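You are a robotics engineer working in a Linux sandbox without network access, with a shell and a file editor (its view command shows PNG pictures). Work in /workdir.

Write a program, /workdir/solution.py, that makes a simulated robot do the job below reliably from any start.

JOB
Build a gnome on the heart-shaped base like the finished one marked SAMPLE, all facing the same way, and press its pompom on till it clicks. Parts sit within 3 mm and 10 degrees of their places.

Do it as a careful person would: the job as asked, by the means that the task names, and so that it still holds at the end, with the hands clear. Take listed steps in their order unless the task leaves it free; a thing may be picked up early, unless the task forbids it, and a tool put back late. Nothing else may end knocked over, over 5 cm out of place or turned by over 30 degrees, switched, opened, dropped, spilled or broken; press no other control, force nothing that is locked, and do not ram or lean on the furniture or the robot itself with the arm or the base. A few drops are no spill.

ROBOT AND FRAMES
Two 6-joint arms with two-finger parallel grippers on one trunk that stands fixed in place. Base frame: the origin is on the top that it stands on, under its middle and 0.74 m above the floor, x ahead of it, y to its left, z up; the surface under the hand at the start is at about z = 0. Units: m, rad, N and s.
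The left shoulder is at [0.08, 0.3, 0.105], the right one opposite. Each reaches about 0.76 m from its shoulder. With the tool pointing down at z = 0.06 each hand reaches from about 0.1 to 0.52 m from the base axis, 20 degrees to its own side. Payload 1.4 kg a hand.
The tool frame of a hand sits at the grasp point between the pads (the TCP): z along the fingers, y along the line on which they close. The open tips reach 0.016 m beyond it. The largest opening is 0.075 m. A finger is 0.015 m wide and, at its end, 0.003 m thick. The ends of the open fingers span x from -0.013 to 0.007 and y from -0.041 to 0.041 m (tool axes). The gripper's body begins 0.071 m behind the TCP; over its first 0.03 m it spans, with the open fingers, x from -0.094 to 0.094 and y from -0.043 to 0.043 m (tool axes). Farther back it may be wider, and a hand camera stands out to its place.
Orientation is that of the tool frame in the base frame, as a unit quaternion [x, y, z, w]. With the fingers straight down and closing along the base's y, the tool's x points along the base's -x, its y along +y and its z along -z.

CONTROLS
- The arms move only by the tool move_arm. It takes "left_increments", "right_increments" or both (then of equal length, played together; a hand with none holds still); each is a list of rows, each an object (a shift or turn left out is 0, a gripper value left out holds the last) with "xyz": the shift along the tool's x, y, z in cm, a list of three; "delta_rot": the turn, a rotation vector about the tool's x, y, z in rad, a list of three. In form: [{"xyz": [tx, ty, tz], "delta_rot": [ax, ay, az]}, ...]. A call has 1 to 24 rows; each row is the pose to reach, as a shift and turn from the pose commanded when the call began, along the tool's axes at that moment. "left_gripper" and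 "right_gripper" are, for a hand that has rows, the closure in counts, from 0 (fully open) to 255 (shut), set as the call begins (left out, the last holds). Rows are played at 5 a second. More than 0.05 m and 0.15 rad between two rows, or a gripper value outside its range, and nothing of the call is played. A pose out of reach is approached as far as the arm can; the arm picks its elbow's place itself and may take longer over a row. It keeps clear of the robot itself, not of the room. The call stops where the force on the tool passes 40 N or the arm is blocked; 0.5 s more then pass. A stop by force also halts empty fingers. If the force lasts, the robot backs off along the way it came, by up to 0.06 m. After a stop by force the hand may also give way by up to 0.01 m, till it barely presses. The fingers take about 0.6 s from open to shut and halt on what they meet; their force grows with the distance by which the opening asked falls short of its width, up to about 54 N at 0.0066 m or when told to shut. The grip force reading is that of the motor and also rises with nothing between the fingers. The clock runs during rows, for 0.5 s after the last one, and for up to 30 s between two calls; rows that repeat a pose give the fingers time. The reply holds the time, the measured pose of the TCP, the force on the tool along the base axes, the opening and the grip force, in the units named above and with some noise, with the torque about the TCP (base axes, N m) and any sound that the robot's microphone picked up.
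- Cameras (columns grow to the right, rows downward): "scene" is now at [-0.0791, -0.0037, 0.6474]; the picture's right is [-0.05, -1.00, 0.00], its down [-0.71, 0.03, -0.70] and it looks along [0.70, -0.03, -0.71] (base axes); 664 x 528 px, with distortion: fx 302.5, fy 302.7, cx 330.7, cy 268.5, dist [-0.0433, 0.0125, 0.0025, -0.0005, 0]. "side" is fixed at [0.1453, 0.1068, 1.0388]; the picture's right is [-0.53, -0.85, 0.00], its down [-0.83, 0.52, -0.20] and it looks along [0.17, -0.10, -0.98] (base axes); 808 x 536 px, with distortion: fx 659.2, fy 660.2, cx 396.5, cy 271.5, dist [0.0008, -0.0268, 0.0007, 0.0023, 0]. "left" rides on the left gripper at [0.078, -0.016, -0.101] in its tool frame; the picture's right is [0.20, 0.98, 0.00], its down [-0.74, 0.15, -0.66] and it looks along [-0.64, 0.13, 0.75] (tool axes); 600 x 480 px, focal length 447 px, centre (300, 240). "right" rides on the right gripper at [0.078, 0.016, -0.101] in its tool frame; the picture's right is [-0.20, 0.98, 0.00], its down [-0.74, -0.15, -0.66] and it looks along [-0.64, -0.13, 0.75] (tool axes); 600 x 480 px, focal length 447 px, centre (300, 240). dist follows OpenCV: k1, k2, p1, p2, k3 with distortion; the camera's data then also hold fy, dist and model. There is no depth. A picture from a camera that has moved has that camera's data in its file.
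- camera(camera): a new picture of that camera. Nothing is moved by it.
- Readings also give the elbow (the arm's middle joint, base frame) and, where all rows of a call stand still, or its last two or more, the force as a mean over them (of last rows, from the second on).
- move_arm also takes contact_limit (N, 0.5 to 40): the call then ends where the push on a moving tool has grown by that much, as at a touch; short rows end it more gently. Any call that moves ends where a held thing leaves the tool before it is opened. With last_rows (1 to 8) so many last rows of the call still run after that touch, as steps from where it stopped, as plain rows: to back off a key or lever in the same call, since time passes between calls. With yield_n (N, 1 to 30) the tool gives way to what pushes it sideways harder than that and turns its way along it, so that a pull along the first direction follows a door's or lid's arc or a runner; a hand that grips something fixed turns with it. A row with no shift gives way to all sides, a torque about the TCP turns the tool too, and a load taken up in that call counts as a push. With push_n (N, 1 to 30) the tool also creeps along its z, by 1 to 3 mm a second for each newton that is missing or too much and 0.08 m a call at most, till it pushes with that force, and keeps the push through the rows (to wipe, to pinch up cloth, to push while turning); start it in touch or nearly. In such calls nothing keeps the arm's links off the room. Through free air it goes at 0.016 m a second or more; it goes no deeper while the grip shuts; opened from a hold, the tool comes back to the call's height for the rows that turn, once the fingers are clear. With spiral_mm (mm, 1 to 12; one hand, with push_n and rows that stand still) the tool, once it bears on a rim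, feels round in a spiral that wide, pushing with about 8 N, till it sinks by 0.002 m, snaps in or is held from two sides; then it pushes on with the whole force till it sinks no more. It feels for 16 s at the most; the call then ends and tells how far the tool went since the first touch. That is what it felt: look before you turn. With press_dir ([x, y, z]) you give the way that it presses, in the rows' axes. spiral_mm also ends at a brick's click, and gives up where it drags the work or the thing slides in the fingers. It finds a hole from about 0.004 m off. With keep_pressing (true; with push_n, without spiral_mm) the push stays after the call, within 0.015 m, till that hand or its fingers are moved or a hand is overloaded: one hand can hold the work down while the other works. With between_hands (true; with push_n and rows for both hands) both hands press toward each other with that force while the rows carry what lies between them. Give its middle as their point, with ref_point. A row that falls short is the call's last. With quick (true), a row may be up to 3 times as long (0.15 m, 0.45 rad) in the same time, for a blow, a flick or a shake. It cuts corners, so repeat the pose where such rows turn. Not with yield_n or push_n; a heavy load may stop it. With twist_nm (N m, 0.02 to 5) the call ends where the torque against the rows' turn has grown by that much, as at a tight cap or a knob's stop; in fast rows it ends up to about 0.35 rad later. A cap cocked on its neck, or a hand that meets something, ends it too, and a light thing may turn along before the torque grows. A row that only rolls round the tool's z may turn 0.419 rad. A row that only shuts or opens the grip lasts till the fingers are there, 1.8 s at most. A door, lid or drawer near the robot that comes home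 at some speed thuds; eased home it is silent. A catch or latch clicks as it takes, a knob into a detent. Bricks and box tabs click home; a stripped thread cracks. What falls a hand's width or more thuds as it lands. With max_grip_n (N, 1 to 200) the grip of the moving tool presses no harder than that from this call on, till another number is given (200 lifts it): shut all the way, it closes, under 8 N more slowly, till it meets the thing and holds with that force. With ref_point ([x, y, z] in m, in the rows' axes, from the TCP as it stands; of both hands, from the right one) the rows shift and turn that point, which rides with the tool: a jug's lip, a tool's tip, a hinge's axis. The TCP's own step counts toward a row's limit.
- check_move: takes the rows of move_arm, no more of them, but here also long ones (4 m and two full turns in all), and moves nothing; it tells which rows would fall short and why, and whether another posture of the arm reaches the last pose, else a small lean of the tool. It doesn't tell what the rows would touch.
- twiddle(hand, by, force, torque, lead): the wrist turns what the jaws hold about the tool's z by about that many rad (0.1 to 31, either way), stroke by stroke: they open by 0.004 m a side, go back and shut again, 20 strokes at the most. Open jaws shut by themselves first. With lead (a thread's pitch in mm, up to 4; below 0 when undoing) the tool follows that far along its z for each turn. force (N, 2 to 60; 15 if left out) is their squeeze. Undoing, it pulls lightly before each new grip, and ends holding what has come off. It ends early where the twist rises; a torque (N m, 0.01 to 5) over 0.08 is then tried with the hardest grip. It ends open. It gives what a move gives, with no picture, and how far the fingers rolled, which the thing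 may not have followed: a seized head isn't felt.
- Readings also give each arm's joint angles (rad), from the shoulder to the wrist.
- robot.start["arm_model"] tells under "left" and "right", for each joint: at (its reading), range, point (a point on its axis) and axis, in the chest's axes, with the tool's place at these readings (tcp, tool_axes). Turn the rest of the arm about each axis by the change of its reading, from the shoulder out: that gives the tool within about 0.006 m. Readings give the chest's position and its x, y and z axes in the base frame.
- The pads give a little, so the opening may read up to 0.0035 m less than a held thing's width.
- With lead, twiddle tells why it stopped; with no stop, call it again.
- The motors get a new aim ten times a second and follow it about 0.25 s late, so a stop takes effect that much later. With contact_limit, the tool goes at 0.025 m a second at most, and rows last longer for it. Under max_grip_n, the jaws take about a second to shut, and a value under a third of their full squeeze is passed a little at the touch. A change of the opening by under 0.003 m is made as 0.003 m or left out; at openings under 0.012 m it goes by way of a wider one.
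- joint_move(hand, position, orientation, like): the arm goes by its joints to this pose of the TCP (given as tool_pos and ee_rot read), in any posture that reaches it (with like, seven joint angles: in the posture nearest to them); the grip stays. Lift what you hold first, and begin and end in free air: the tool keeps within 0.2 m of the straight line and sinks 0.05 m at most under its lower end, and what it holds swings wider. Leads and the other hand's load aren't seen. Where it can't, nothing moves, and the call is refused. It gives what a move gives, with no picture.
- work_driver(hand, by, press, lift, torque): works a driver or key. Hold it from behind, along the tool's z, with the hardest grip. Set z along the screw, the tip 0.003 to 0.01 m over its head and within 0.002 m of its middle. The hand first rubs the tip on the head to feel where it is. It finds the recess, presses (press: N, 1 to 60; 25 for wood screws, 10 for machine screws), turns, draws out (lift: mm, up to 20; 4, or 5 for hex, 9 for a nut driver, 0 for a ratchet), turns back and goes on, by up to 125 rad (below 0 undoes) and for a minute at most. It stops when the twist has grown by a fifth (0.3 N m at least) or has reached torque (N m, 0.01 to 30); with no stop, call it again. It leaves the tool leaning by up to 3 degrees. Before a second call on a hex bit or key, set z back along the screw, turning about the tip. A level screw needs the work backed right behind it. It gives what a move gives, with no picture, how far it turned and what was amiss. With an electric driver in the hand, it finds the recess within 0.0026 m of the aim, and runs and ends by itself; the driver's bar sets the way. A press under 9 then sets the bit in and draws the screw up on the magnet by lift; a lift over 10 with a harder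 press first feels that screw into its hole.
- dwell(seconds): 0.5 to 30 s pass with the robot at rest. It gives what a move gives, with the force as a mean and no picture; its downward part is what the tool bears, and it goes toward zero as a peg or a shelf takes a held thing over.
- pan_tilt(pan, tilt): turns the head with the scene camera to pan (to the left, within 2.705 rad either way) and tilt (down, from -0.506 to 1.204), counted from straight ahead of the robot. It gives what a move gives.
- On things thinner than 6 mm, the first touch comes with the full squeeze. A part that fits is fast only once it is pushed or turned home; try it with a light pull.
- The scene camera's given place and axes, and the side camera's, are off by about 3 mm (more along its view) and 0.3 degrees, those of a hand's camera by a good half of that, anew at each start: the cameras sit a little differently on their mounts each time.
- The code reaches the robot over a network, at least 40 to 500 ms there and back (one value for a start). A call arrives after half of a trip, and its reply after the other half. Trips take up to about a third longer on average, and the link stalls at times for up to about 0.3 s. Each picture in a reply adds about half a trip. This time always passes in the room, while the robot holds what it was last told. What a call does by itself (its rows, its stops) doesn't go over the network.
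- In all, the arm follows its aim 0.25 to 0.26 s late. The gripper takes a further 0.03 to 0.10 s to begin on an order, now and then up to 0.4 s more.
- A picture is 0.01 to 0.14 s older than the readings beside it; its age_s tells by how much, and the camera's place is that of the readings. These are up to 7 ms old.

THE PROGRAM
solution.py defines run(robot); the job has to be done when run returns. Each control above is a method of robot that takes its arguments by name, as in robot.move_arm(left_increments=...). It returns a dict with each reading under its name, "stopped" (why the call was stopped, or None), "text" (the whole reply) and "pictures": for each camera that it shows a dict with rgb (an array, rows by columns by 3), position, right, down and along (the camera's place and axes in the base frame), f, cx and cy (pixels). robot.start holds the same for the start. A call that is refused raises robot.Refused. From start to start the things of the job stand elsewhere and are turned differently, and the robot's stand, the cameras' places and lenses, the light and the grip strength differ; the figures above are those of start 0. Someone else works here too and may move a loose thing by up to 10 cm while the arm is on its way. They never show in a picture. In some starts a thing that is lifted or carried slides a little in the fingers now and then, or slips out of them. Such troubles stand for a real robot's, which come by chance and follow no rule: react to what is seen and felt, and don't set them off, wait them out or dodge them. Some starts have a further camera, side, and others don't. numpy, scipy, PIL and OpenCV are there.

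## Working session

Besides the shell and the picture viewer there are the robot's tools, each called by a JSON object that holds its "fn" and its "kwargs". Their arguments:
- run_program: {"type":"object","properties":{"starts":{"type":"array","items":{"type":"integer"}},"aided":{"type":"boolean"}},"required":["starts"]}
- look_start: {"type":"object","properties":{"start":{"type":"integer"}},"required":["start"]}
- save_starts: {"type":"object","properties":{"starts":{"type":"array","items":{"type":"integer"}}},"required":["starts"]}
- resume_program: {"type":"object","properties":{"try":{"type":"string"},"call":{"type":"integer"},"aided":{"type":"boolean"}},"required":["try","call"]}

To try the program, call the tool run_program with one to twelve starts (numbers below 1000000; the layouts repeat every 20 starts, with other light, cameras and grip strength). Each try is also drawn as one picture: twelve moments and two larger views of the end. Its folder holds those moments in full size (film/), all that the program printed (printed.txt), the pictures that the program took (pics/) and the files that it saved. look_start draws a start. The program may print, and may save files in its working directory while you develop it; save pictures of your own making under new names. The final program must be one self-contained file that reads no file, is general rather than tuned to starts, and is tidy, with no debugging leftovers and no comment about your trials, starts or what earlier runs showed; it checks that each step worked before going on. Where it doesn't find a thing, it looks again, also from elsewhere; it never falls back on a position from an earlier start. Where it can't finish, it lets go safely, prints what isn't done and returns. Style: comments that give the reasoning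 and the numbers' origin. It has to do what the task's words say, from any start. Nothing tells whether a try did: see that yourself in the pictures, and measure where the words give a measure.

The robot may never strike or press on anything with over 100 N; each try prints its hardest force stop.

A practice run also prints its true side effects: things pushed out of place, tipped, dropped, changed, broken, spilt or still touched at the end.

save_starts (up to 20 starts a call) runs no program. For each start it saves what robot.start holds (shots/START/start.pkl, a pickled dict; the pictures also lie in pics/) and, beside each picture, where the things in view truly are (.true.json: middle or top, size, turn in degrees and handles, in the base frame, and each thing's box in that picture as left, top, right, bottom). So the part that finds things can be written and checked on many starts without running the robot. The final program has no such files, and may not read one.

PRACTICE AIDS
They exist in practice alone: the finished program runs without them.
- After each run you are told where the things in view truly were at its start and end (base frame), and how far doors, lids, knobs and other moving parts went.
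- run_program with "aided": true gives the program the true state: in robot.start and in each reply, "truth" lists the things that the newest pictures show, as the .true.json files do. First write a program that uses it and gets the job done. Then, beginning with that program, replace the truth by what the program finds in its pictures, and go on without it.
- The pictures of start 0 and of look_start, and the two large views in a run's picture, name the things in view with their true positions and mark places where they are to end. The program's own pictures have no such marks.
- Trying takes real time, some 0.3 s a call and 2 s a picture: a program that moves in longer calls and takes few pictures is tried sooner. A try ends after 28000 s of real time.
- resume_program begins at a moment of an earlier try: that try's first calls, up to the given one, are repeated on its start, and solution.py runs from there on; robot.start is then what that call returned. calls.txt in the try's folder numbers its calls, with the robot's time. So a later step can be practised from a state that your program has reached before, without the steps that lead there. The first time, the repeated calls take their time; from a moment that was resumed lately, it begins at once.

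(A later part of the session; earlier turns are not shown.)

```bash
cd /workdir; cat > dev/lib0.py <<'E'
import time, pickle
import numpy as np, cv2
from scipy.spatial.transform import Rotation as Ro
np.set_printoptions(precision=4,suppress=True,linewidth=170)
A=np.array
def rot(v): return Ro.from_rotvec(v).as_matrix()
def rv(R): return Ro.from_matrix(R).as_rotvec()
def Rz(a): return rot([0,0,a])
def Ry(a): return rot([0,a,0])
def Rx(a): return rot([a,0,0])
R0=np.diag([-1.,1,-1])
SIDE={'left':1,'right':-1}
LO=A([-2.583,-1.535,0.035,-1.535,0.035,-2.059]);HI=A([3.019,2.059,3.054,1.535,3.106,2.059])
def tool_R(az,pitch): return Rz(az)@Ry(-pitch)@R0
def fk(h,q):
    s=SIDE[h]; Ra=Rz(-s*q[0]); f=q[1]+q[2]-np.pi/2; ph=f+q[3]-np.pi/2
    W=A([.02,0,.105])+Ry(q[1])@[0,0,.264]+Ry(f)@[.245,0,.06]+Ry(ph)@[0,0,-.074]
    R=Ra@Ry(ph)@Rx(s*(q[4]-np.pi/2))@Rz(s*q[5])@R0
    return A([.06,s*.3,0])+Ra@W+R@[.044,0,.1663],R
def ik(h,p,R):
    s=SIDE[h]; W=p-R@[.044,0,.1663]-[.06,s*.3,0]; a=np.arctan2(W[1],W[0])
    ph,be,ga=Ro.from_matrix(Rz(-a)@R@R0).as_euler('YXZ')
    x=np.hypot(W[0],W[1])-.02+.074*np.sin(ph); z=W[2]-.105+.074*np.cos(ph)
    d=np.hypot(x,z); l1=.264; l2=np.hypot(.245,.06)
    if d>l1+l2-.002 or d<.05: return None
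    q2=np.arctan2(x,z)-np.arccos((l1*l1+d*d-l2*l2)/(2*l1*d))
    f=np.arctan2(x-l1*np.sin(q2),z-l1*np.cos(q2))-np.arctan2(.245,.06)
    q=A([-s*a,q2,f-q2+np.pi/2,ph-f+np.pi/2,s*be+np.pi/2,s*ga])
    return q if np.all(q>LO) and np.all(q<HI) else None
CAMP={'left':A([.078,-.016,-.101]),'right':A([.078,.016,-.101])}
class Bot:
    def __init__(s,robot):
        s.r=robot; s.last=robot.start; s.log=[]
        s.cmd={h:s.pose(h) for h in SIDE}
    def pose(s,h): return A(s.last[h+'_tool_pos']),Ro.from_quat(s.last[h+'_ee_rot']).as_matrix()
    def q(s,h): return np.delete(s.last[h+'_joint angles'],2)
    def rows(s,h,poses,**k):
        for i in range(0,len(poses),24):
            p0,R0_=s.cmd[h]
            rows=[{'xyz':list(100*R0_.T@(p-p0)),'delta_rot':list(rv(R0_.T@R))} for p,R in poses[i:i+24]]
            t=time.time()
            s.last=s.r.move_arm(**{h+'_increments':rows},**k)
            s.cmd[h]=poses[i:i+24][-1]
            if s.last['stopped']:
                print('STOP',s.last['stopped']); s.cmd[h]=s.pose(h); break
        return s.last
    def jgo(s,h,p,R,hold=1,**k):
        q1=ik(h,p,R)
        if q1 is None: print('no ik',h,p); return None
        q0=ik(h,*s.cmd[h])
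        if q0 is None: q0=s.q(h)
        n=1
        while True:
            P=[fk(h,q0+(q1-q0)*i/n) for i in range(n+1)]
            if all(np.linalg.norm(a[0]-b[0])<.04 and np.linalg.norm(rv(a[1].T@b[1]))<.13 for a,b in zip(P,P[1:])):break
            n+=1
        return s.rows(h,P[1:]+[P[-1]]*hold,**k)
    def line(s,h,p,R=None,step=.03,hold=1,**k):
        p0,R1=s.cmd[h]; R=R1 if R is None else R; w=rv(R1.T@R); p=A(p,float)
        n=int(max(np.linalg.norm(p-p0)/step,np.linalg.norm(w)/.12))+1
        P=[(p0+(p-p0)*i/n,R1@rot(w*i/n)) for i in range(1,n+1)]
        return s.rows(h,P+[P[-1]]*hold,**k)
    def snap(s,cam,tag=''):
        r=s.r.camera(camera=cam)
        s.log.append(dict(tag=tag,cam=cam,pic=r['pictures'][cam],read={k:v for k,v in s.last.items() if k not in('pictures','text')},truth=r.get('truth'),cmd=dict(s.cmd)))
        return r
    def save(s): pickle.dump(s.log,open('log.pkl','wb'))
def truth(r):
    t=r['truth']; t=t['things'] if isinstance(t,dict) else t
    return {o['name']:o for o in t}
def view(h,target,az,pitch,d,up=0.0):
    R=tool_R(az,pitch); s=SIDE[h]
    al=A([-.643,.133*s,.754]); dn=A([-.738,.153*s,-.657])
    return A(target)-R@(CAMP[h]+d*(al-up*dn)),R
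E
cat > dev/e1.py <<'E'
def run(robot):
    b=Bot(robot); T=truth(robot.start)
    try:
        for h in SIDE:
            p,R=b.cmd[h]
            t=time.time()
            r=b.line(h,p+[-.05,0,.08],tool_R(0,.3))
            print(time.time()-t); print(r['text']); print(list(r), list(r['pictures']))
        t=time.time(); r=b.snap('scene'); print(time.time()-t); print(r['text']); print(list(r))
        def look(h,name,z,az,pitch,d,up=.2,dxy=(0,0)):
            c=A(T[name]['centre']); c[2]=z; c[:2]+=dxy
            p,R=view(h,c,np.radians(az),np.radians(pitch),d,up)
            if b.jgo(h,p,R) is None: return
            print(name,az,pitch,'cmd',p,'err',b.pose(h)[0]-p,np.degrees(rv(b.pose(h)[1]@R.T)),b.q(h),b.last[h+'_wrist_force'])
            b.snap(h,name)
        look('left','gnome shoe block',.03,0,-10,.16)
        look('left','gnome shoe block',.03,-60,0,.17)
        look('left','gnome shoe block',.03,60,0,.17)
        look('left','gnome beard',.06,60,0,.18)
        look('left','gnome beard',.06,0,0,.17)
        look('left','gnome beard',.06,0,25,.22)
        look('left','gnome beard',.06,-60,0,.18)
        look('left','gnome body',.06,-60,0,.18)
        look('left','gnome body',.06,0,0,.17)
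        look('left','gnome body',.06,0,25,.22)
        b.line('left',b.cmd['left'][0]+[0,0,.06])
        look('left','gnome base',.11,-40,15,.19)
        b.snap('scene')
        look('left','gnome base',.08,-40,15,.28)
        b.jgo('left',A([.3,.3,.2]),tool_R(0,.3))
        look('right','gnome hat',.08,0,20,.22)
        look('right','heart stake',.08,0,20,.2)
        look('right','pink pompom',.04,0,0,.17)
        look('right','gnome nose',.013,40,0,.16)
        b.jgo('right',A([.3,-.25,.2]),tool_R(0,.3))
        look('right','sample gnome',.14,20,40,.27,.1)
        b.snap('scene')
        look('right','sample gnome',.19,20,45,.2,.2)
    finally: b.save()
E
cat dev/lib0.py dev/e1.py > solution.py
```

```text
(no output)
```

{"fn": "run_program", "kwargs": {"starts": [3], "aided": true}}

```text
start 3: the program ran to its end; ended at 58 s after 44 calls; force stops 0; side effects: none; picture: runs/002_start3/film.png
truly, at the start (base frame, m): gnome base middle [0.315, -0.006, 0.064], turned -99.0 degrees; gnome shoe block middle [0.249, 0.313, 0.023], turned -92.0 degrees; gnome body middle [0.343, 0.22, 0.043], turned -92.0 degrees; gnome beard middle [0.347, 0.31, 0.052], turned -92.0 degrees; gnome nose middle [0.292, -0.146, 0.013], turned -110.0 degrees; gnome hat middle [0.342, -0.336, 0.075], turned -71.0 degrees; heart stake middle [0.328, -0.235, 0.054], turned -71.0 degrees; pink pompom middle [0.223, -0.297, 0.04], turned -71.0 degrees; beard board middle [0.295, 0.267, 0.041], turned -92.0 degrees; sample gnome middle [0.526, -0.265, 0.121], turned -74.0 degrees; hat board middle [0.273, -0.301, 0.014], turned -71.0 degrees
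truly, at the end (base frame, m): gnome base middle [0.315, -0.006, 0.064], turned -99.0 degrees; gnome shoe block middle [0.249, 0.313, 0.023], turned -92.0 degrees; gnome body middle [0.343, 0.22, 0.043], turned -92.0 degrees; gnome beard middle [0.347, 0.31, 0.052], turned -92.0 degrees; gnome nose middle [0.286, -0.07, 0.007], turned -64.0 degrees; gnome hat middle [0.377, -0.271, 0.075], turned -67.0 degrees; heart stake middle [0.361, -0.164, 0.054], turned -67.0 degrees; pink pompom middle [0.257, -0.237, 0.04], turned -68.0 degrees; beard board middle [0.295, 0.267, 0.041], turned -92.0 degrees; sample gnome middle [0.526, -0.265, 0.121], turned -74.0 degrees; hat board middle [0.308, -0.234, 0.014], turned -67.0 degrees
-0.0019 -0.0017] [ 0.1258  0.4696 -0.6666] [-0.204 -0.216  2.206  1.159  1.574  0.833] [-0.1, -0.7, 0.7]
gnome beard 60 0 cmd [0.3435 0.2991 0.1184] err [-0.0017  0.0012  0.0009] [ 0.1871 -0.5532  0.1006] [-0.126  0.12   1.719  1.292  1.573  0.923] [-3.7, 0.0, -2.2]
gnome beard 0 0 cmd [0.3408 0.3086 0.1095] err [-0.0039  0.0008  0.0008] [0.1146 0.2292 0.6875] [-0.03   0.192  1.674  1.281  1.573 -0.017] [-2.6, 0.8, -0.6]
gnome beard 0 25 cmd [0.2793 0.3035 0.1319] err [0.0013 0.0011 0.002 ] [0.1989 0.2903 0.1615] [-0.019 -0.435  2.142  1.002  1.567 -0.017] [1.7, 0.3, 1.7]
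gnome beard -60 0 cmd [0.3393 0.3185 0.1184] err [-0.0021 -0.0006 -0.0002] [-0.2138 -0.1412  0.6666] [ 0.065  0.106  1.74   1.293  1.567 -0.972] [-2.5, 0.5, -0.5]
gnome body -60 0 cmd [0.3353 0.2285 0.1184] err [-0.0018  0.0012  0.0005] [-0.5691 -0.0686 -0.1581] [ 0.347  0.159  1.677  1.302  1.562 -0.702] [-2.1, 1.8, -0.5]
gnome body 0 0 cmd [0.3368 0.2186 0.1095] err [-0.0028 -0.0006  0.0008] [-0.2292  0.     -0.573 ] [0.251 0.215 1.644 1.281 1.567 0.241] [-0.9, -0.6, 0.0]
gnome body 0 25 cmd [0.2753 0.2135 0.1319] err [ 0.0002 -0.0012  0.0002] [-0.3356  0.4023 -0.0744] [ 0.436 -0.368  2.105  1.009  1.744  0.403] [0.7, -0.5, 1.0]
gnome base -40 15 cmd [0.2875 0.0125 0.1708] err [ 0.0047  0.003  -0.0007] [-0.3388 -0.5018  0.8324] [0.888 0.309 1.274 1.293 1.628 0.197] [-1.9, 3.6, -2.6]
gnome base -40 15 cmd [0.2328 0.0464 0.2062] err [ 0.0042 -0.0019 -0.0005] [-0.629   0.0558 -0.0838] [0.962 0.119 1.361 1.4   1.632 0.255] [2.2, -1.4, 2.5]
gnome hat 0 20 cmd [ 0.2808 -0.3295  0.1575] err [0.0009 0.0007 0.0004] [-0.6573  0.1898 -0.2323] [-0.129 -0.328  1.963  1.161  1.538 -0.122] [2.3, 0.0, 1.2]
heart stake 0 20 cmd [ 0.2822 -0.2305  0.1443] err [0.     0.0011 0.0035] [ 0.5243 -0.0359  0.3251] [ 0.321 -0.297  1.983  1.119  1.669  0.302] [0.6, 0.1, 1.2]
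pink pompom 0 0 cmd [ 0.2168 -0.2956  0.0895] err [0.0055 0.0002 0.0018] [-0.5729 -1.2604 -0.4583] [ 0.03  -0.267  2.185  1.201  1.581  0.035] [0.8, 0.2, 1.4]
gnome nose 40 0 cmd [ 0.2908 -0.1465  0.0537] err [ 0.0015 -0.0097  0.0126] [-1.8305 -2.0078 -1.5711] [ 0.595  0.185  1.857  1.089  1.618 -0.075] [-4.4, -5.0, 7.1]
sample gnome 20 40 cmd [ 0.3934 -0.2965  0.1835] err [0.0008 0.0009 0.0001] [-0.5279  0.537  -0.3096] [-0.07  -0.18   1.854  0.82   1.318 -0.33 ] [2.7, 0.2, 1.4]
sample gnome 20 45 cmd [ 0.4599 -0.2843  0.2289] err [-0.0005 -0.0028 -0.0013] [-0.4259 -0.1896 -0.2485] [-0.047  0.012  1.552  0.831  1.302 -0.291] [-0.9, 0.0, 0.3]
```

```bash
cd /workdir; ls runs/002_start3 runs/002_start3/pics | tr '\n' ' '; head -c 3500 runs/002_start3/printed.txt; cat runs/002_start3/calls.txt | cut -c1-150 | head -12
```

```text
runs/002_start3: calls.txt film film.png log.pkl pics printed.txt solution.py  runs/002_start3/pics: 000_left.json 000_left.png 000_right.json 000_right.png 000_scene.json 000_scene.png 000_side.json 000_side.png 003_scene.json 003_scene.png 005_left.json 005_left.png 008_left.json 008_left.png 010_left.json 010_left.png 013_left.json 013_left.png 016_left.json 016_left.png 018_left.json 018_left.png 021_left.json 021_left.png 023_left.json 023_left.png 026_left.json 026_left.png 028_left.json 028_left.png 032_left.json 032_left.png 033_scene.json 033_scene.png 035_left.json 035_left.png 039_right.json 039_right.png 041_right.json 041_right.png 043_right.json 043_right.png 046_right.json 046_right.png 049_right.json 049_right.png 051_scene.json 051_scene.png 053_right.json 053_right.png 1.0520975589752197
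clock: 1.7
left_tool_pos: [0.3491, 0.2948, 0.1909]
left_ee_rot: [0.001, 0.989, -0.004, 0.145]
left_wrist_force: [1.8, 0.5, 0.7]
left_ft_torque: [-0.01, 0.02, 0.03]
left_gripper_width: 0.0751
left_grasp_force: 0.1
left_joint angles: [0.014, -0.005, 0.0, 1.557, 1.299, 1.567, 0.014]
left_elbow: [0.0779, 0.3, 0.3689]
right_tool_pos: [0.3965, -0.2954, 0.1195]
right_ee_rot: [0.005, 1.0, 0.004, -0.017]
right_wrist_force: [0.0, 0.9, 0.9]
right_ft_torque: [0.01, 0.0, 0.0]
right_gripper_width: 0.0751
right_grasp_force: 0.1
right_joint angles: [0.009, 0.459, 0.0, 1.288, 1.429, 1.564, 0.017]
right_elbow: [0.1969, -0.299, 0.3419]
left joints allow a turn about the tool's z of: [2.094, -2.094]
chest position: [-0.0001, 0.0, 0.1049]
chest axes: [[1.0, 0.0, 0.0], [0.0, 1.0, 0.0], [0.0, 0.0, 1.0]]
head pan, tilt: [-0.017, 0.951]
['stopped', 'text', 'clock', 'left_tool_pos', 'left_ee_rot', 'left_wrist_force', 'left_ft_torque', 'left_gripper_width', 'left_grasp_force', 'left_joint angles', 'left_elbow', 'right_tool_pos', 'right_ee_rot', 'right_wrist_force', 'right_ft_torque', 'right_gripper_width', 'right_grasp_force', 'right_joint angles', 'right_elbow', "left joints allow a turn about the tool's z of", 'chest position', 'chest axes', 'head pan, tilt', 'truth', 'pictures'] []
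1.0508477687835693
clock: 3.5
left_tool_pos: [0.349, 0.2947, 0.1909]
left_ee_rot: [0.001, 0.989, -0.004, 0.145]
left_wrist_force: [1.5, 0.6, 0.8]
left_ft_torque: [-0.04, 0.02, -0.02]
left_gripper_width: 0.0751
left_grasp_force: 0.0
left_joint angles: [0.014, -0.005, 0.0, 1.559, 1.299, 1.567, 0.014]
left_elbow: [0.0779, 0.3, 0.3689]
right_tool_pos: [0.3477, -0.2955, 0.2001]
right_ee_rot: [0.001, 0.989, 0.002, 0.148]
right_wrist_force: [1.1, -0.7, 1.1]
right_ft_torque: [-0.04, 0.01, -0.03]
right_gripper_width: 0.0751
right_grasp_force: 0.1
right_joint angles: [0.012, -0.005, 0.0, 1.518, 1.332, 1.571, 0.016]
right_elbow: [0.0791, -0.2998, 0.369]
right joints allow a turn about the tool's z of: [2.094, -2.094]
chest position: [-0.0001, 0.0, 0.1049]
chest axes: [[1.0, 0.0, 0.0], [0.0, 1.0, 0.0], [0.0, 0.0, 1.0]]
head pan, tilt: [-0.017, 0.951]
['stopped', 'text', 'clock', 'left_tool_pos', 'left_ee_rot', 'left_wrist_force', 'left_ft_torque', 'left_gripper_width', 'left_grasp_force', 'left_joint angles', 'left_elbow', 'right_tool_pos', 'right_ee_rot', 'right_wrist_force', 'right_ft_torque', 'right_gripper_width', 'right_grasp_force', 'right_joint angles', 'right_elbow', "right joints allow a turn about the tool's z of", 'chest position', 'chest axes', 'head pan, tilt', 'truth', 'pictures'] []
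0.735438346862793
taken
['stopped', 'text', 'taken', 'truth', 'pictures']
gnome shoe block 0 -10 cmd [0.2548 0.3126 0.0703] err [-0.0022 -0.0026  0.0021] [-0.4368 -0.3585  0.2684] [-0.044  0.051  2.028  1.23   1.571 -0.04 ] [0.0, -1.2, 1.1]
gnome shoe block -60 0 cmd [0.2447 0.3177 0.0795] err [0.0007 0.0001 0.0007] [0.0154 0.2558 0.6666] [ 0.098 -0.225  2.203  1.168  1.571 -0.937] [1.9, 1.9, 0.3]
gnome shoe block 60 0 cmd [0.2471 0.3069 0.0795] err [-0.0037 -0.0019 -0.0017] [ 0.1258  0.4696 -0.6666] [-0.204 -0.216  2.206  1.159  1.574  0.833] [-0.1, -0.7, 0.7]
gnome beard 60 0 cmd [0.3435 0.2991 0.1184] err [-0.0017  0.0012  0.0009] [ 0.1871 -0.5532  0.1006] [-0.126  0.12   1.719  1.292  1.573  0.923] [-3.7, 0.0, -2.2]
gnome beard 0 0 cmd [0.3408 0.3086 0.1095] err [-0.0039  0.0008  0.0008] [0.1146 0.2292 0.6875] [-0.03   0.192  1.674  1.281  1.573 -0.017] [-2.6, 0.8, -0.6]
gnome b1 1.7 s move_arm
2 3.5 s move_arm
3 3.8 s camera
4 5.8 s move_arm
5 6.1 s camera
6 9.1 s move_arm
7 9.3 s camera
8 13.9 s move_arm
9 14.2 s camera
10 15.9 s move_arm
11 16.3 s camera
12 19.2 s move_arm
```

View /workdir/runs/002_start3/film.png

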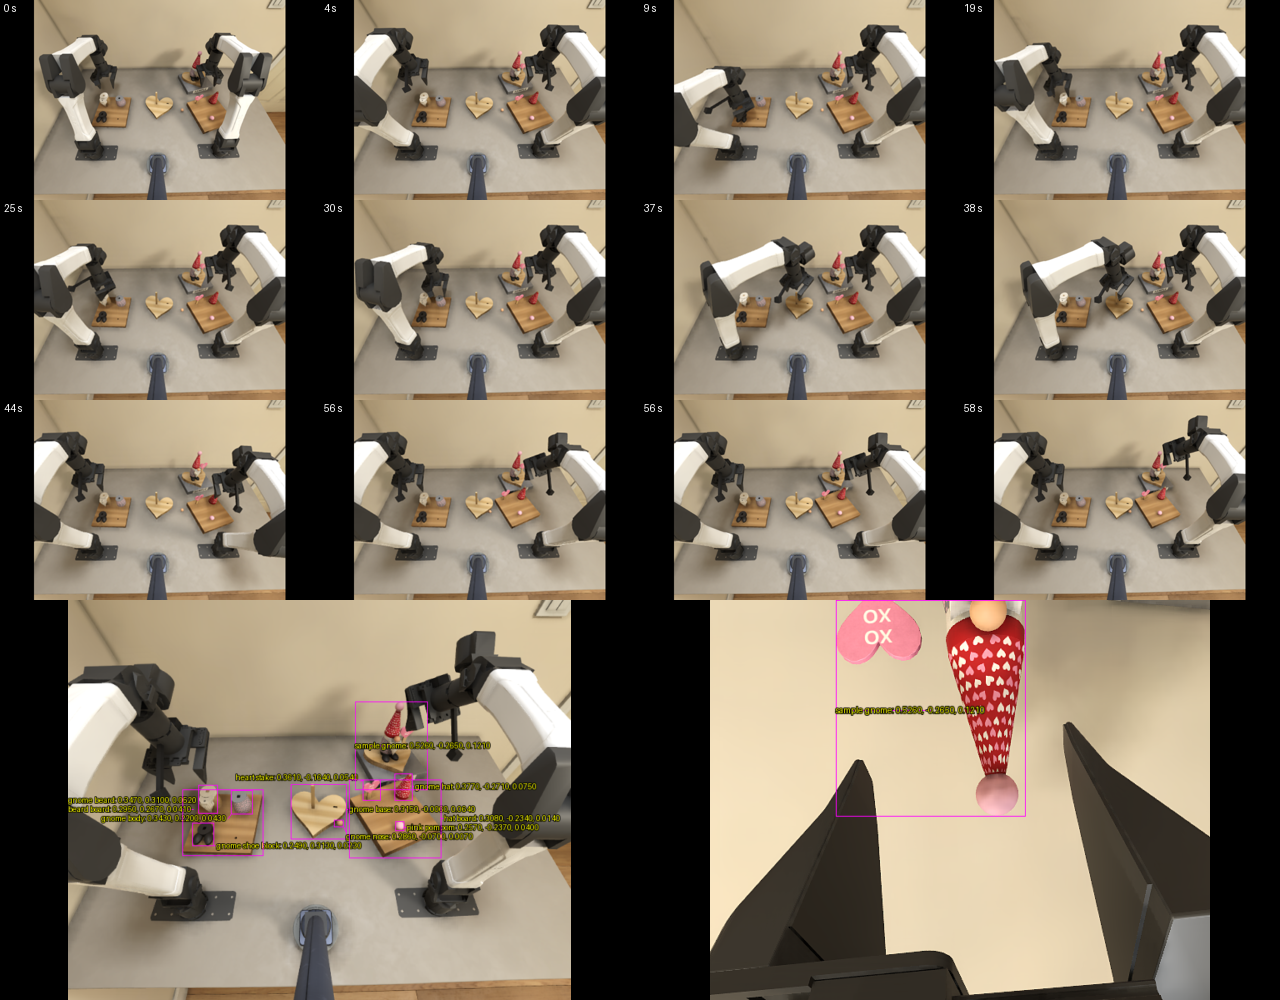

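```bash
cd /workdir; cat > dev/sheet.py <<'E'
import sys,cv2,numpy as np,glob,os
# sheet.py run out cols scale ids...
run,out,cols,sc=sys.argv[1],sys.argv[2],int(sys.argv[3]),float(sys.argv[4])
d=glob.glob(f'runs/{run}*')[0]; ims=[]
for i in sys.argv[5:]:
    f=glob.glob(f'{d}/pics/{i}*.png')[0]; im=cv2.imread(f)
    if 'left' in f or 'right' in f: im=im[::-1,::-1][110:].copy()
    im=cv2.resize(im,(int(600*sc),int(370*sc)),interpolation=cv2.INTER_AREA if sc<1 else cv2.INTER_CUBIC)
    cv2.putText(im,os.path.basename(f)[:-4],(3,14),0,.5,(0,255,255),1); ims.append(im)
while len(ims)%cols: ims.append(ims[0]*0)
cv2.imwrite(f'v/{out}.png',np.vstack([np.hstack(ims[i:i+cols]) for i in range(0,len(ims),cols)]))
E
python3 dev/sheet.py 002 a 3 1 005 008 010 013 016 018 021 023 026;python3 dev/sheet.py 002 b 3 1 028 032 035 039 041 043 046 049 053
```

```text
(no output)
```

View /workdir/v/a.png

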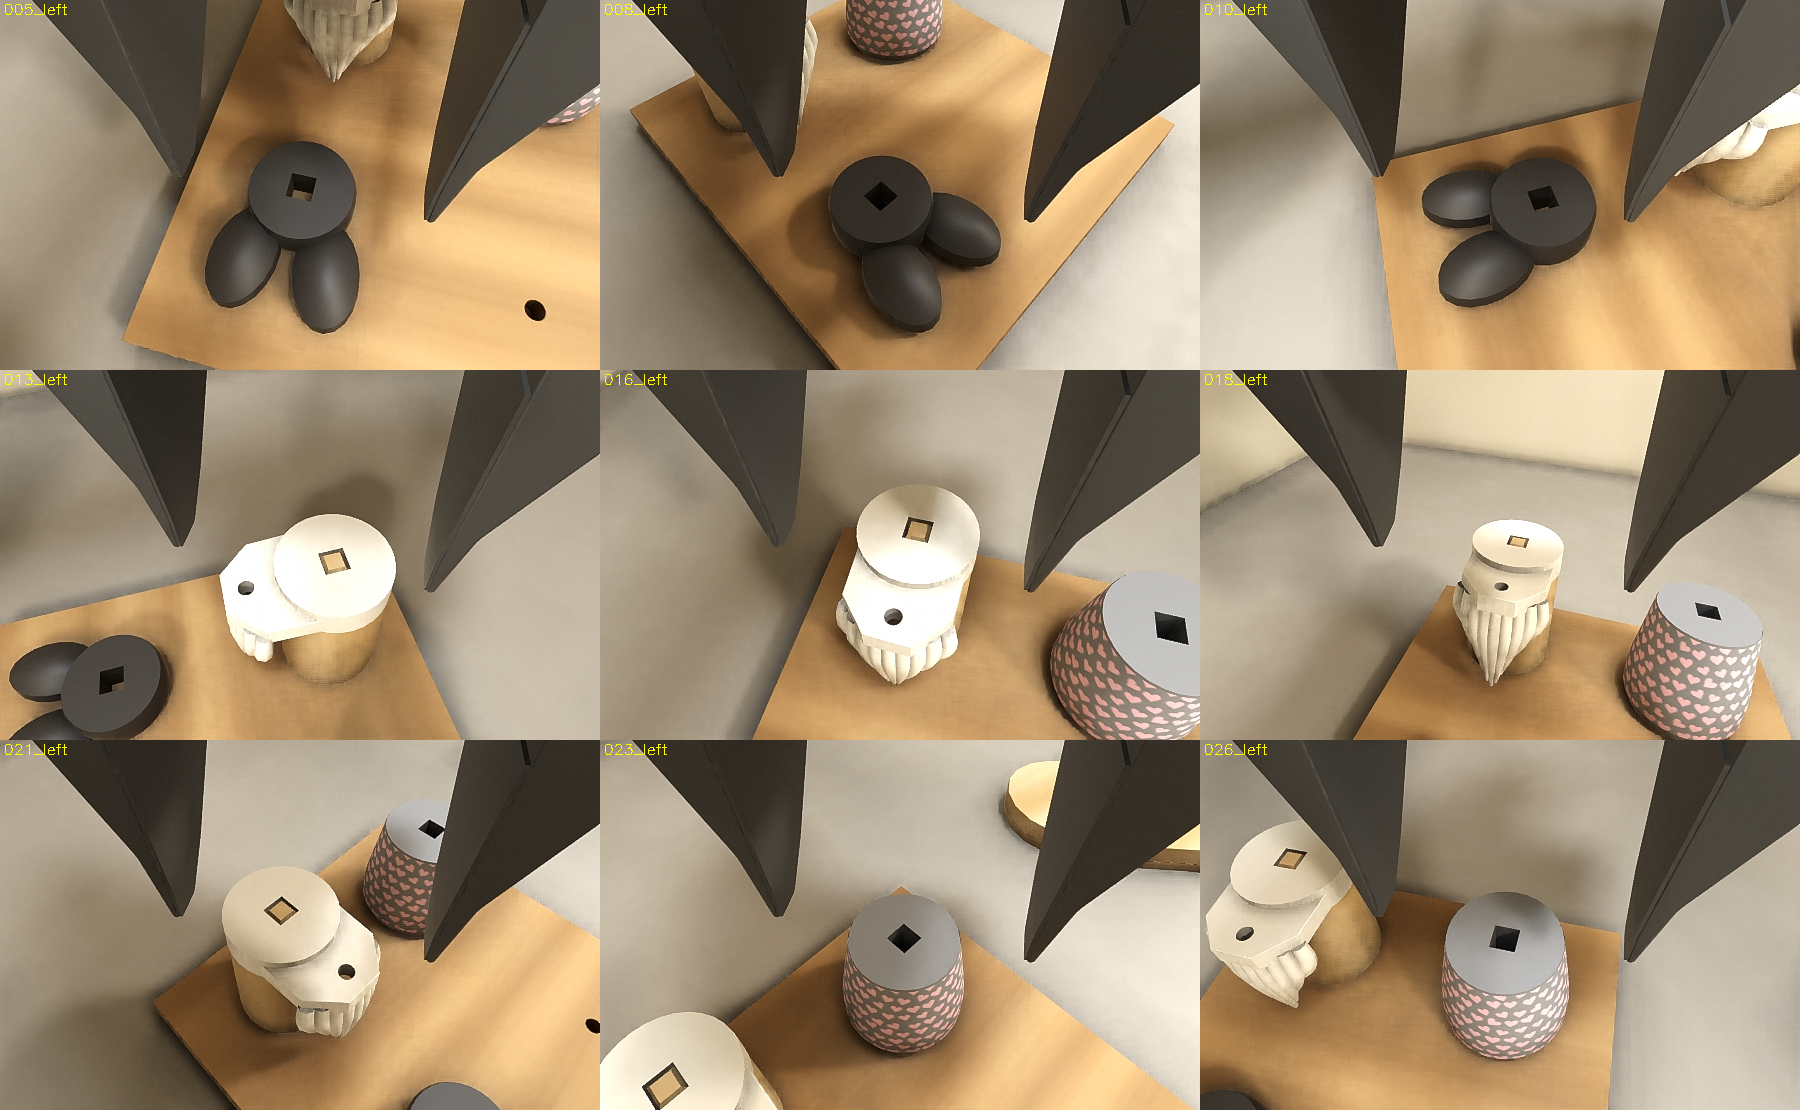

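View /workdir/v/b.png

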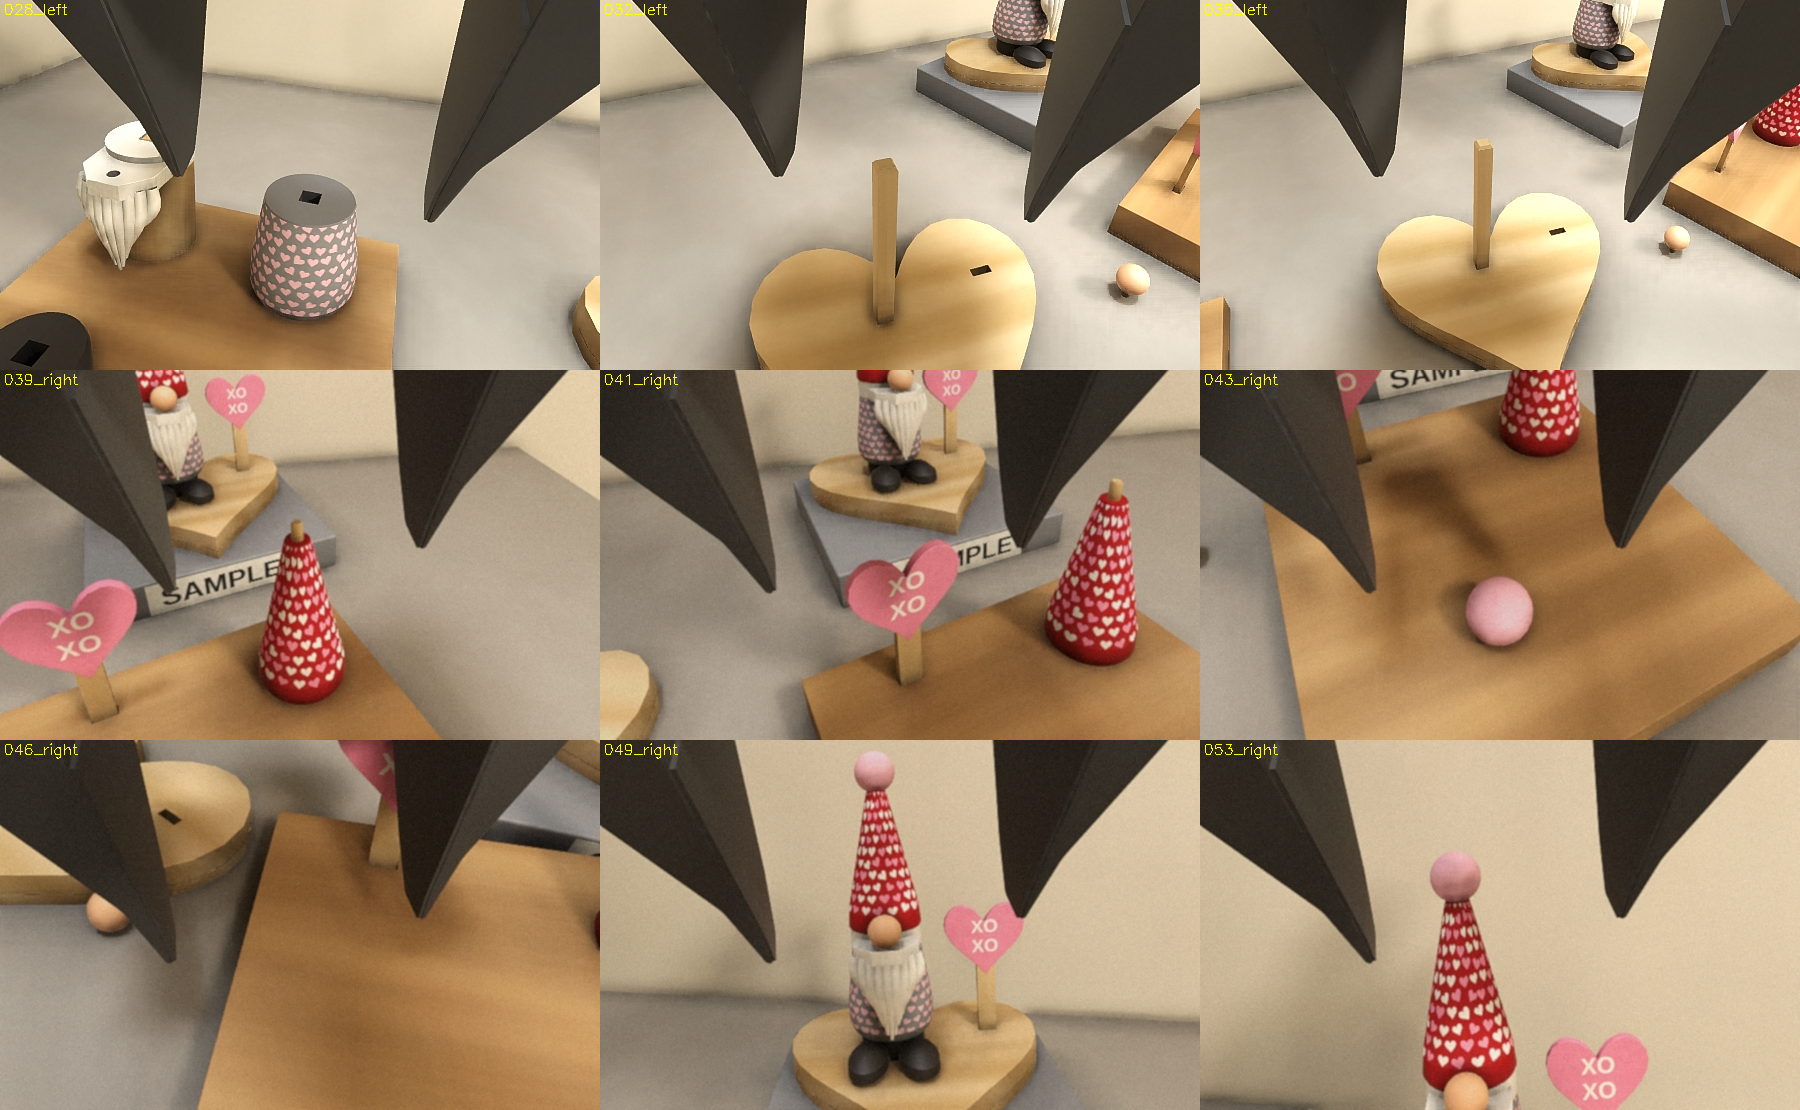

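```bash
cd /workdir; cat > dev/crop.py <<'E'
import sys,cv2,numpy as np,glob,os
# crop.py run out cols size  id:x:y:half ...   (x,y in the upright, top-110-cut picture)
run,out,cols,size=sys.argv[1],sys.argv[2],int(sys.argv[3]),int(sys.argv[4])
d=glob.glob(f'runs/{run}*')[0]; ims=[]
for a in sys.argv[5:]:
    i,x,y,h=a.split(':');x,y,h=int(x),int(y),int(h)
    f=glob.glob(f'{d}/pics/{i}*.png')[0]; im=cv2.imread(f)
    if 'left' in f or 'right' in f: im=im[::-1,::-1].copy(); y+=110
    im=cv2.copyMakeBorder(im,200,200,200,200,0)[y-h+200:y+h+200,x-h+200:x+h+200]
    im=cv2.resize(im,(size,size),interpolation=cv2.INTER_CUBIC)
    cv2.putText(im,a,(3,14),0,.5,(0,255,255),1); ims.append(im)
while len(ims)%cols: ims.append(ims[0]*0)
cv2.imwrite(f'v/{out}.png',np.vstack([np.hstack(ims[i:i+cols]) for i in range(0,len(ims),cols)]))
E
python3 dev/crop.py 002 a 4 400 032:285:175:30 035:283:150:20 032:530:280:30 041:515:130:30 018:310:230:90 013:310:220:100 028:130:200:80 049:290:220:80
cat > dev/reach.py <<'E'
exec(open('dev/lib0.py').read())
for z in (.03,.09,.16,.22):
  print('z',z)
  for r in (.2,.25,.3,.35,.4,.45,.5,.55):
    s=''
    for th in (0,10,20,30,40,50,60):
        ok=[a for a in range(0,181,5) if ik('left',A([.06+r,.3,z]),tool_R(np.radians(a),np.radians(th))) is not None]
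        s+=' %2d:%9s'%(th,f'{ok[0]}-{ok[-1]}'+('*' if len(ok)<(ok[-1]-ok[0])//5+1 else '') if ok else '-')
    print(r,s)
E
python3 dev/reach.py
```

```text
z 0.03
0.2   0:    0-125 10:    0-120 20:    0-110 30:    0-100 40:     0-90 50:     0-80 60:    10-65
0.25   0:    0-125 10:    0-120 20:    0-110 30:    0-105 40:     0-95 50:     0-85 60:     0-75
0.3   0:    0-125 10:    0-120 20:    0-110 30:    0-105 40:     0-95 50:     0-90 60:     0-80
0.35   0:    0-120 10:    0-115 20:    0-110 30:    0-105 40:    0-100 50:     0-90 60:     0-85
0.4   0:    0-120 10:    0-115 20:    0-110 30:    0-105 40:    0-100 50:     0-95 60:     0-85
0.45   0:    0-120 10:    0-115 20:    0-110 30:    0-105 40:     0-95 50:     0-90 60:     0-85
0.5   0:   90-120 10:    0-100 20:     0-90 30:     0-85 40:     0-85 50:     0-80 60:     0-80
0.55   0:        - 10:        - 20:        - 30:     0-55 40:     0-65 50:     0-70 60:     0-70
z 0.09
0.2   0:    0-125 10:    0-120 20:    0-110 30:    0-100 40:     0-90 50:     0-80 60:     0-65
0.25   0:    0-125 10:    0-120 20:    0-110 30:    0-105 40:     0-95 50:     0-85 60:     0-75
0.3   0:    0-125 10:    0-120 20:    0-110 30:    0-105 40:     0-95 50:     0-90 60:     0-80
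0.35   0:    0-120 10:    0-115 20:    0-110 30:    0-105 40:    0-100 50:     0-90 60:     0-85
0.4   0:    0-120 10:    0-115 20:    0-110 30:    0-100 40:     0-90 50:     0-85 60:     0-80
0.45   0:   75-120 10:    0-110 20:     0-90 30:     0-85 40:     0-85 50:     0-80 60:     0-80
0.5   0:        - 10:        - 20:     0-60 30:     0-70 40:     0-75 50:     0-75 60:     0-75
0.55   0:        - 10:        - 20:        - 30:     0-35 40:     0-55 50:     0-65 60:     0-65
z 0.16
0.2   0:    0-125 10:    0-100 20:     0-85 30:     0-80 40:     0-70 50:     0-65 60:     0-55
0.25   0:    0-125 10:    0-110 20:     0-95 30:     0-85 40:     0-80 50:     0-75 60:     0-70
0.3   0:    0-125 10:    0-110 20:     0-95 30:     0-85 40:     0-80 50:     0-75 60:     0-70
0.35   0:   70-120 10:     0-90 20:     0-85 30:     0-85 40:     0-80 50:     0-75 60:     0-75
0.4   0:        - 10:     0-55 20:     0-75 30:     0-75 40:     0-75 50:     0-75 60:     0-75
0.45   0:        - 10:        - 20:     0-50 30:     0-65 40:     0-70 50:     0-70 60:     0-70
0.5   0:        - 10:        - 20:        - 30:     0-45 40:     0-60 50:     0-65 60:     0-70
0.55   0:        - 10:        - 20:        - 30:        - 40:     0-35 50:     0-50 60:     0-60
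z 0.22
0.2   0:        - 10:        - 20:     0-45 30:     0-55 40:     0-55 50:     0-50 60:     0-45
0.25   0:        - 10:        - 20:     0-55 30:     0-60 40:     0-60 50:     0-60 60:     0-60
0.3   0:        - 10:        - 20:     0-55 30:     0-65 40:     0-65 50:     0-65 60:     0-65
0.35   0:        - 10:        - 20:     0-45 30:     0-60 40:     0-65 50:     0-65 60:     0-65
0.4   0:        - 10:        - 20:     0-25 30:     0-55 40:     0-60 50:     0-65 60:     0-65
0.45   0:        - 10:        - 20:        - 30:     0-40 40:     0-55 50:     0-60 60:     0-65
0.5   0:        - 10:        - 20:        - 30:        - 40:     0-40 50:     0-55 60:     0-60
0.55   0:        - 10:        - 20:        - 30:        - 40:        - 50:     0-35 60:     0-50
```

View /workdir/v/a.png

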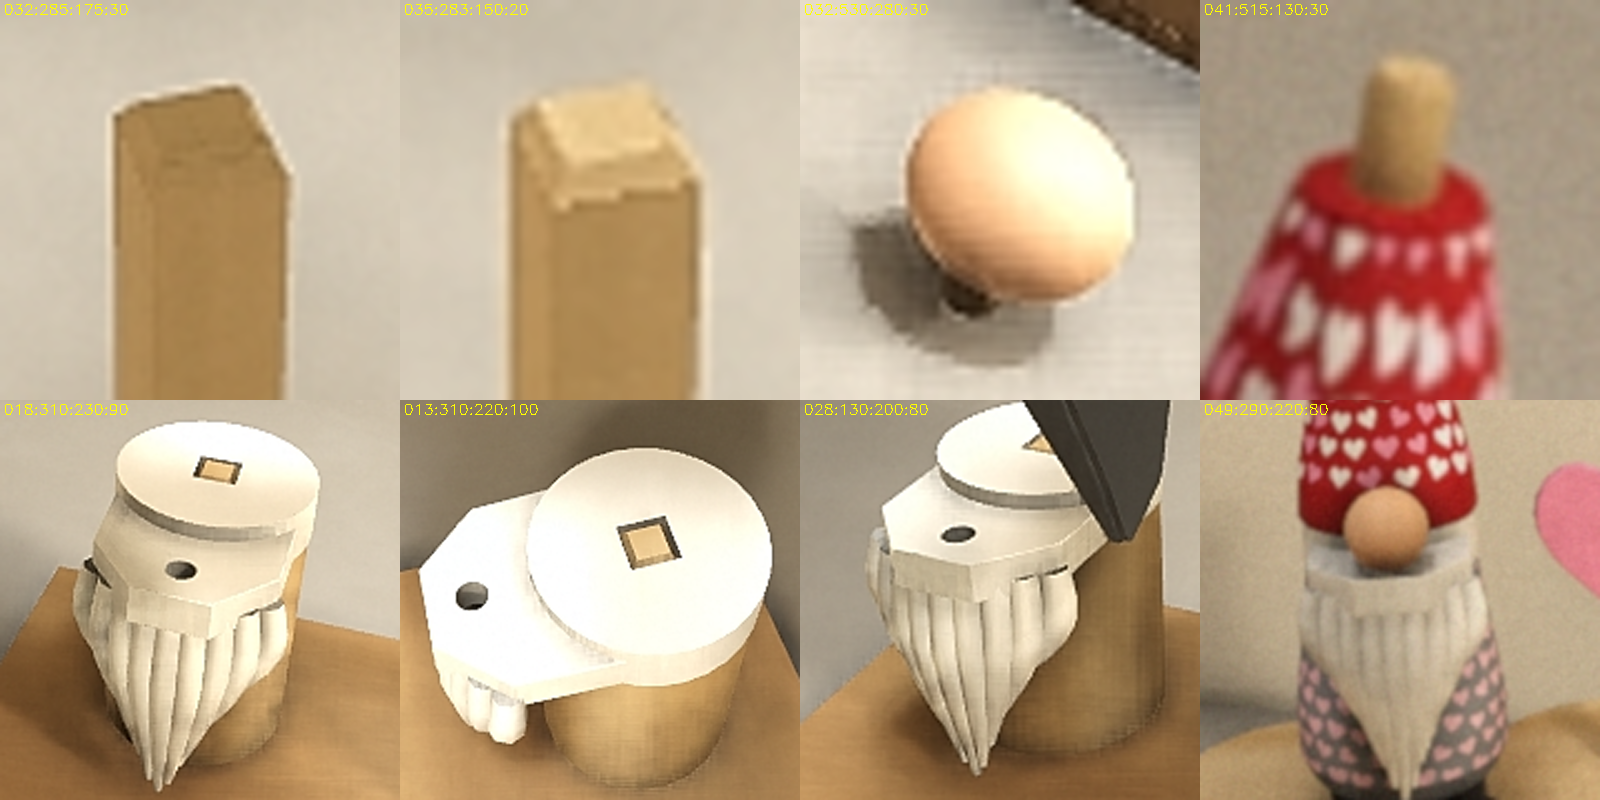

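```bash
cd /workdir
cat > dev/e2.py <<'E'
def run(robot):
    b=Bot(robot); T=truth(robot.start); rng=np.random.default_rng(1)
    try:
        for h in SIDE:
            p,R=b.cmd[h]
            b.line(h,p+[-.05,0,.08],tool_R(0,.3))
        b.snap('scene')
        c=A(T['gnome base']['centre']); c[2]=.05
        for h in SIDE:
            s=SIDE[h]; a0=np.arctan2(c[1]-s*.3,c[0]-.06); V=[]
            while len(V)<26:
                az=a0+rng.uniform(-1.1,1.1); pi=rng.uniform(0,.65); d=rng.uniform(.2,.33)
                p,R=view(h,c+rng.normal(0,.01,3),az,pi,d,.17)
                q=ik(h,p,R)
                if q is None or p[2]<.165 or (p+R@CAMP[h])[2]<.17 or np.any(q<LO+.05) or np.any(q>HI-.05): continue
                V.append((az,p,R))
            V.sort(key=lambda v:s*v[0]*-1)
            V=V[::2]+V[1::2][::-1]
            for az,p,R in V:
                b.jgo(h,p,R); b.snap(h,'base')
            b.jgo(h,A([.3,s*.3,.2]),tool_R(0,.3))
        # hand looks at hand
        for h,o in (('right','left'),('left','right')):
            s=SIDE[o]
            for az,pi,g in ((-60,40,0),(-100,40,0),(-20,40,0),(10,40,0),(-60,65,0),(-60,20,255)):
                P=A([.28,s*.05,.21]); R=tool_R(np.radians(az*s),np.radians(pi))
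                if b.jgo(o,P,R,**{o+'_gripper':g},hold=4) is None: continue
                b.snap(o,'own')
                p,R2=view(h,P+R@[-.02,0,-.04],np.radians(55*s),np.radians(40),.27,.15)
                b.jgo(h,p,R2); b.snap(h,'hand'); b.snap('scene','hand')
            b.jgo(h,A([.3,-s*.3,.2]),tool_R(0,.3))
            for g in (40,80,120,160,200,230,0):
                b.line(o,b.cmd[o][0],hold=3,**{o+'_gripper':g}); b.snap(o,'open'); print(g,b.last[o+'_gripper_width'],b.last[o+'_grasp_force'])
            b.jgo(o,A([.3,s*.3,.2]),tool_R(0,.3))
    finally: b.save()
E
cat dev/lib0.py dev/e2.py > solution.py
```

```text
(no output)
```

{"fn": "run_program", "kwargs": {"starts": [3,8], "aided": true}}

```text
start 3: the program ran to its end; ended at 229 s after 201 calls; force stops 0; side effects: none; picture: runs/003_start3/film.png
truly, at the start (base frame, m): gnome base middle [0.315, -0.006, 0.064], turned -99.0 degrees; gnome shoe block middle [0.249, 0.313, 0.023], turned -92.0 degrees; gnome body middle [0.343, 0.22, 0.043], turned -92.0 degrees; gnome beard middle [0.347, 0.31, 0.052], turned -92.0 degrees; gnome nose middle [0.292, -0.146, 0.013], turned -110.0 degrees; gnome hat middle [0.342, -0.336, 0.075], turned -71.0 degrees; heart stake middle [0.328, -0.235, 0.054], turned -71.0 degrees; pink pompom middle [0.223, -0.297, 0.04], turned -71.0 degrees; beard board middle [0.295, 0.267, 0.041], turned -92.0 degrees; sample gnome middle [0.526, -0.265, 0.121], turned -74.0 degrees; hat board middle [0.273, -0.301, 0.014], turned -71.0 degrees
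truly, at the end (base frame, m): gnome base middle [0.315, -0.006, 0.064], turned -99.0 degrees; gnome shoe block middle [0.249, 0.313, 0.023], turned -92.0 degrees; gnome body middle [0.343, 0.22, 0.043], turned -92.0 degrees; gnome beard middle [0.347, 0.31, 0.052], turned -92.0 degrees; gnome nose middle [0.292, -0.146, 0.013], turned -110.0 degrees; gnome hat middle [0.342, -0.336, 0.075], turned -71.0 degrees; heart stake middle [0.328, -0.235, 0.054], turned -71.0 degrees; pink pompom middle [0.223, -0.297, 0.04], turned -71.0 degrees; beard board middle [0.295, 0.267, 0.041], turned -92.0 degrees; hat board middle [0.273, -0.301, 0.014], turned -71.0 degrees; sample gnome middle [0.526, -0.265, 0.121], turned -74.0 degrees
40 0.0636 0.1
80 0.0518 0.1
120 0.0396 0.0
160 0.0278 0.1
200 0.0166 0.0
230 0.0074 0.0
0 0.0747 0.1
40 0.0636 0.1
80 0.0518 0.1
120 0.0396 0.2
160 0.0278 0.0
200 0.0155 0.1
230 0.0074 0.0
0 0.0747 0.0

start 8: the program ran to its end; ended at 186 s after 201 calls; force stops 0; side effects: none; picture: runs/003_start8/film.png
truly, at the start (base frame, m): gnome base middle [0.259, -0.034, 0.064], turned 10.0 degrees; gnome shoe block middle [0.247, 0.355, 0.023], turned -90.0 degrees; gnome body middle [0.345, 0.265, 0.043], turned -90.0 degrees; gnome beard middle [0.345, 0.355, 0.052], turned -90.0 degrees; gnome nose middle [0.397, 0.088, 0.013], turned -115.0 degrees; gnome hat middle [0.343, -0.357, 0.075], turned -89.0 degrees; heart stake middle [0.361, -0.257, 0.054], turned -89.0 degrees; pink pompom middle [0.242, -0.283, 0.04], turned -89.0 degrees; beard board middle [0.295, 0.31, 0.041], turned -90.0 degrees; hat board middle [0.287, -0.303, 0.014], turned -89.0 degrees; sample gnome middle [0.553, -0.22, 0.121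], turned -112.0 degrees
truly, at the end (base frame, m): gnome base middle [0.259, -0.034, 0.064], turned 10.0 degrees; gnome shoe block middle [0.247, 0.355, 0.023], turned -90.0 degrees; gnome body middle [0.345, 0.265, 0.043], turned -90.0 degrees; gnome beard middle [0.345, 0.355, 0.052], turned -90.0 degrees; gnome nose middle [0.397, 0.088, 0.013], turned -115.0 degrees; gnome hat middle [0.343, -0.357, 0.075], turned -89.0 degrees; heart stake middle [0.361, -0.257, 0.054], turned -89.0 degrees; pink pompom middle [0.242, -0.283, 0.04], turned -89.0 degrees; hat board middle [0.287, -0.303, 0.014], turned -89.0 degrees; beard board middle [0.295, 0.31, 0.041], turned -90.0 degrees; sample gnome middle [0.553, -0.22, 0.121], turned -112.0 degrees
40 0.0629 0.1
80 0.051 0.0
120 0.04 0.0
160 0.0281 0.1
200 0.0161 0.0
230 0.0081 0.1
0 0.0749 0.1
40 0.0634 0.0
80 0.0515 0.2
120 0.0395 0.1
160 0.0276 0.0
200 0.0164 0.2
230 0.007 0.0
0 0.0746 0.0
```

```bash
cd /workdir; ls runs/003_start3/pics/*.png | xargs -n1 basename | tr '\n' ' ' | sed 's/.png//g' | cut -c 560-; python3 - <<'E'
import pickle,cv2,numpy as np
L=pickle.load(open('runs/003_start3/log.pkl','rb'))
ims=[e['pic']['rgb'][::-1,::-1,::-1] for e in L if e['tag']=='hand' and e['cam']!='scene']
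ims=[cv2.resize(i,(450,360),interpolation=cv2.INTER_AREA) for i in ims[:8]]
while len(ims)<8: ims.append(ims[0]*0)
cv2.imwrite('v/a.png',np.vstack([np.hstack(ims[:4]),np.hstack(ims[4:8])]))
E
```

```text
t 133_scene 135_left 137_right 138_scene 140_left 142_right 143_scene 145_left 147_right 148_scene 150_left 152_right 153_scene 155_left 157_right 158_scene 161_left 163_left 166_left 168_left 170_left 172_left 175_left 178_right 181_left 182_scene 184_right 186_left 187_scene 189_right 191_left 192_scene 194_right 196_left 197_scene 199_right 201_left 202_scene 204_right 206_left 207_scene 210_right 212_right 214_right 217_right 219_right 221_right 223_right 
```

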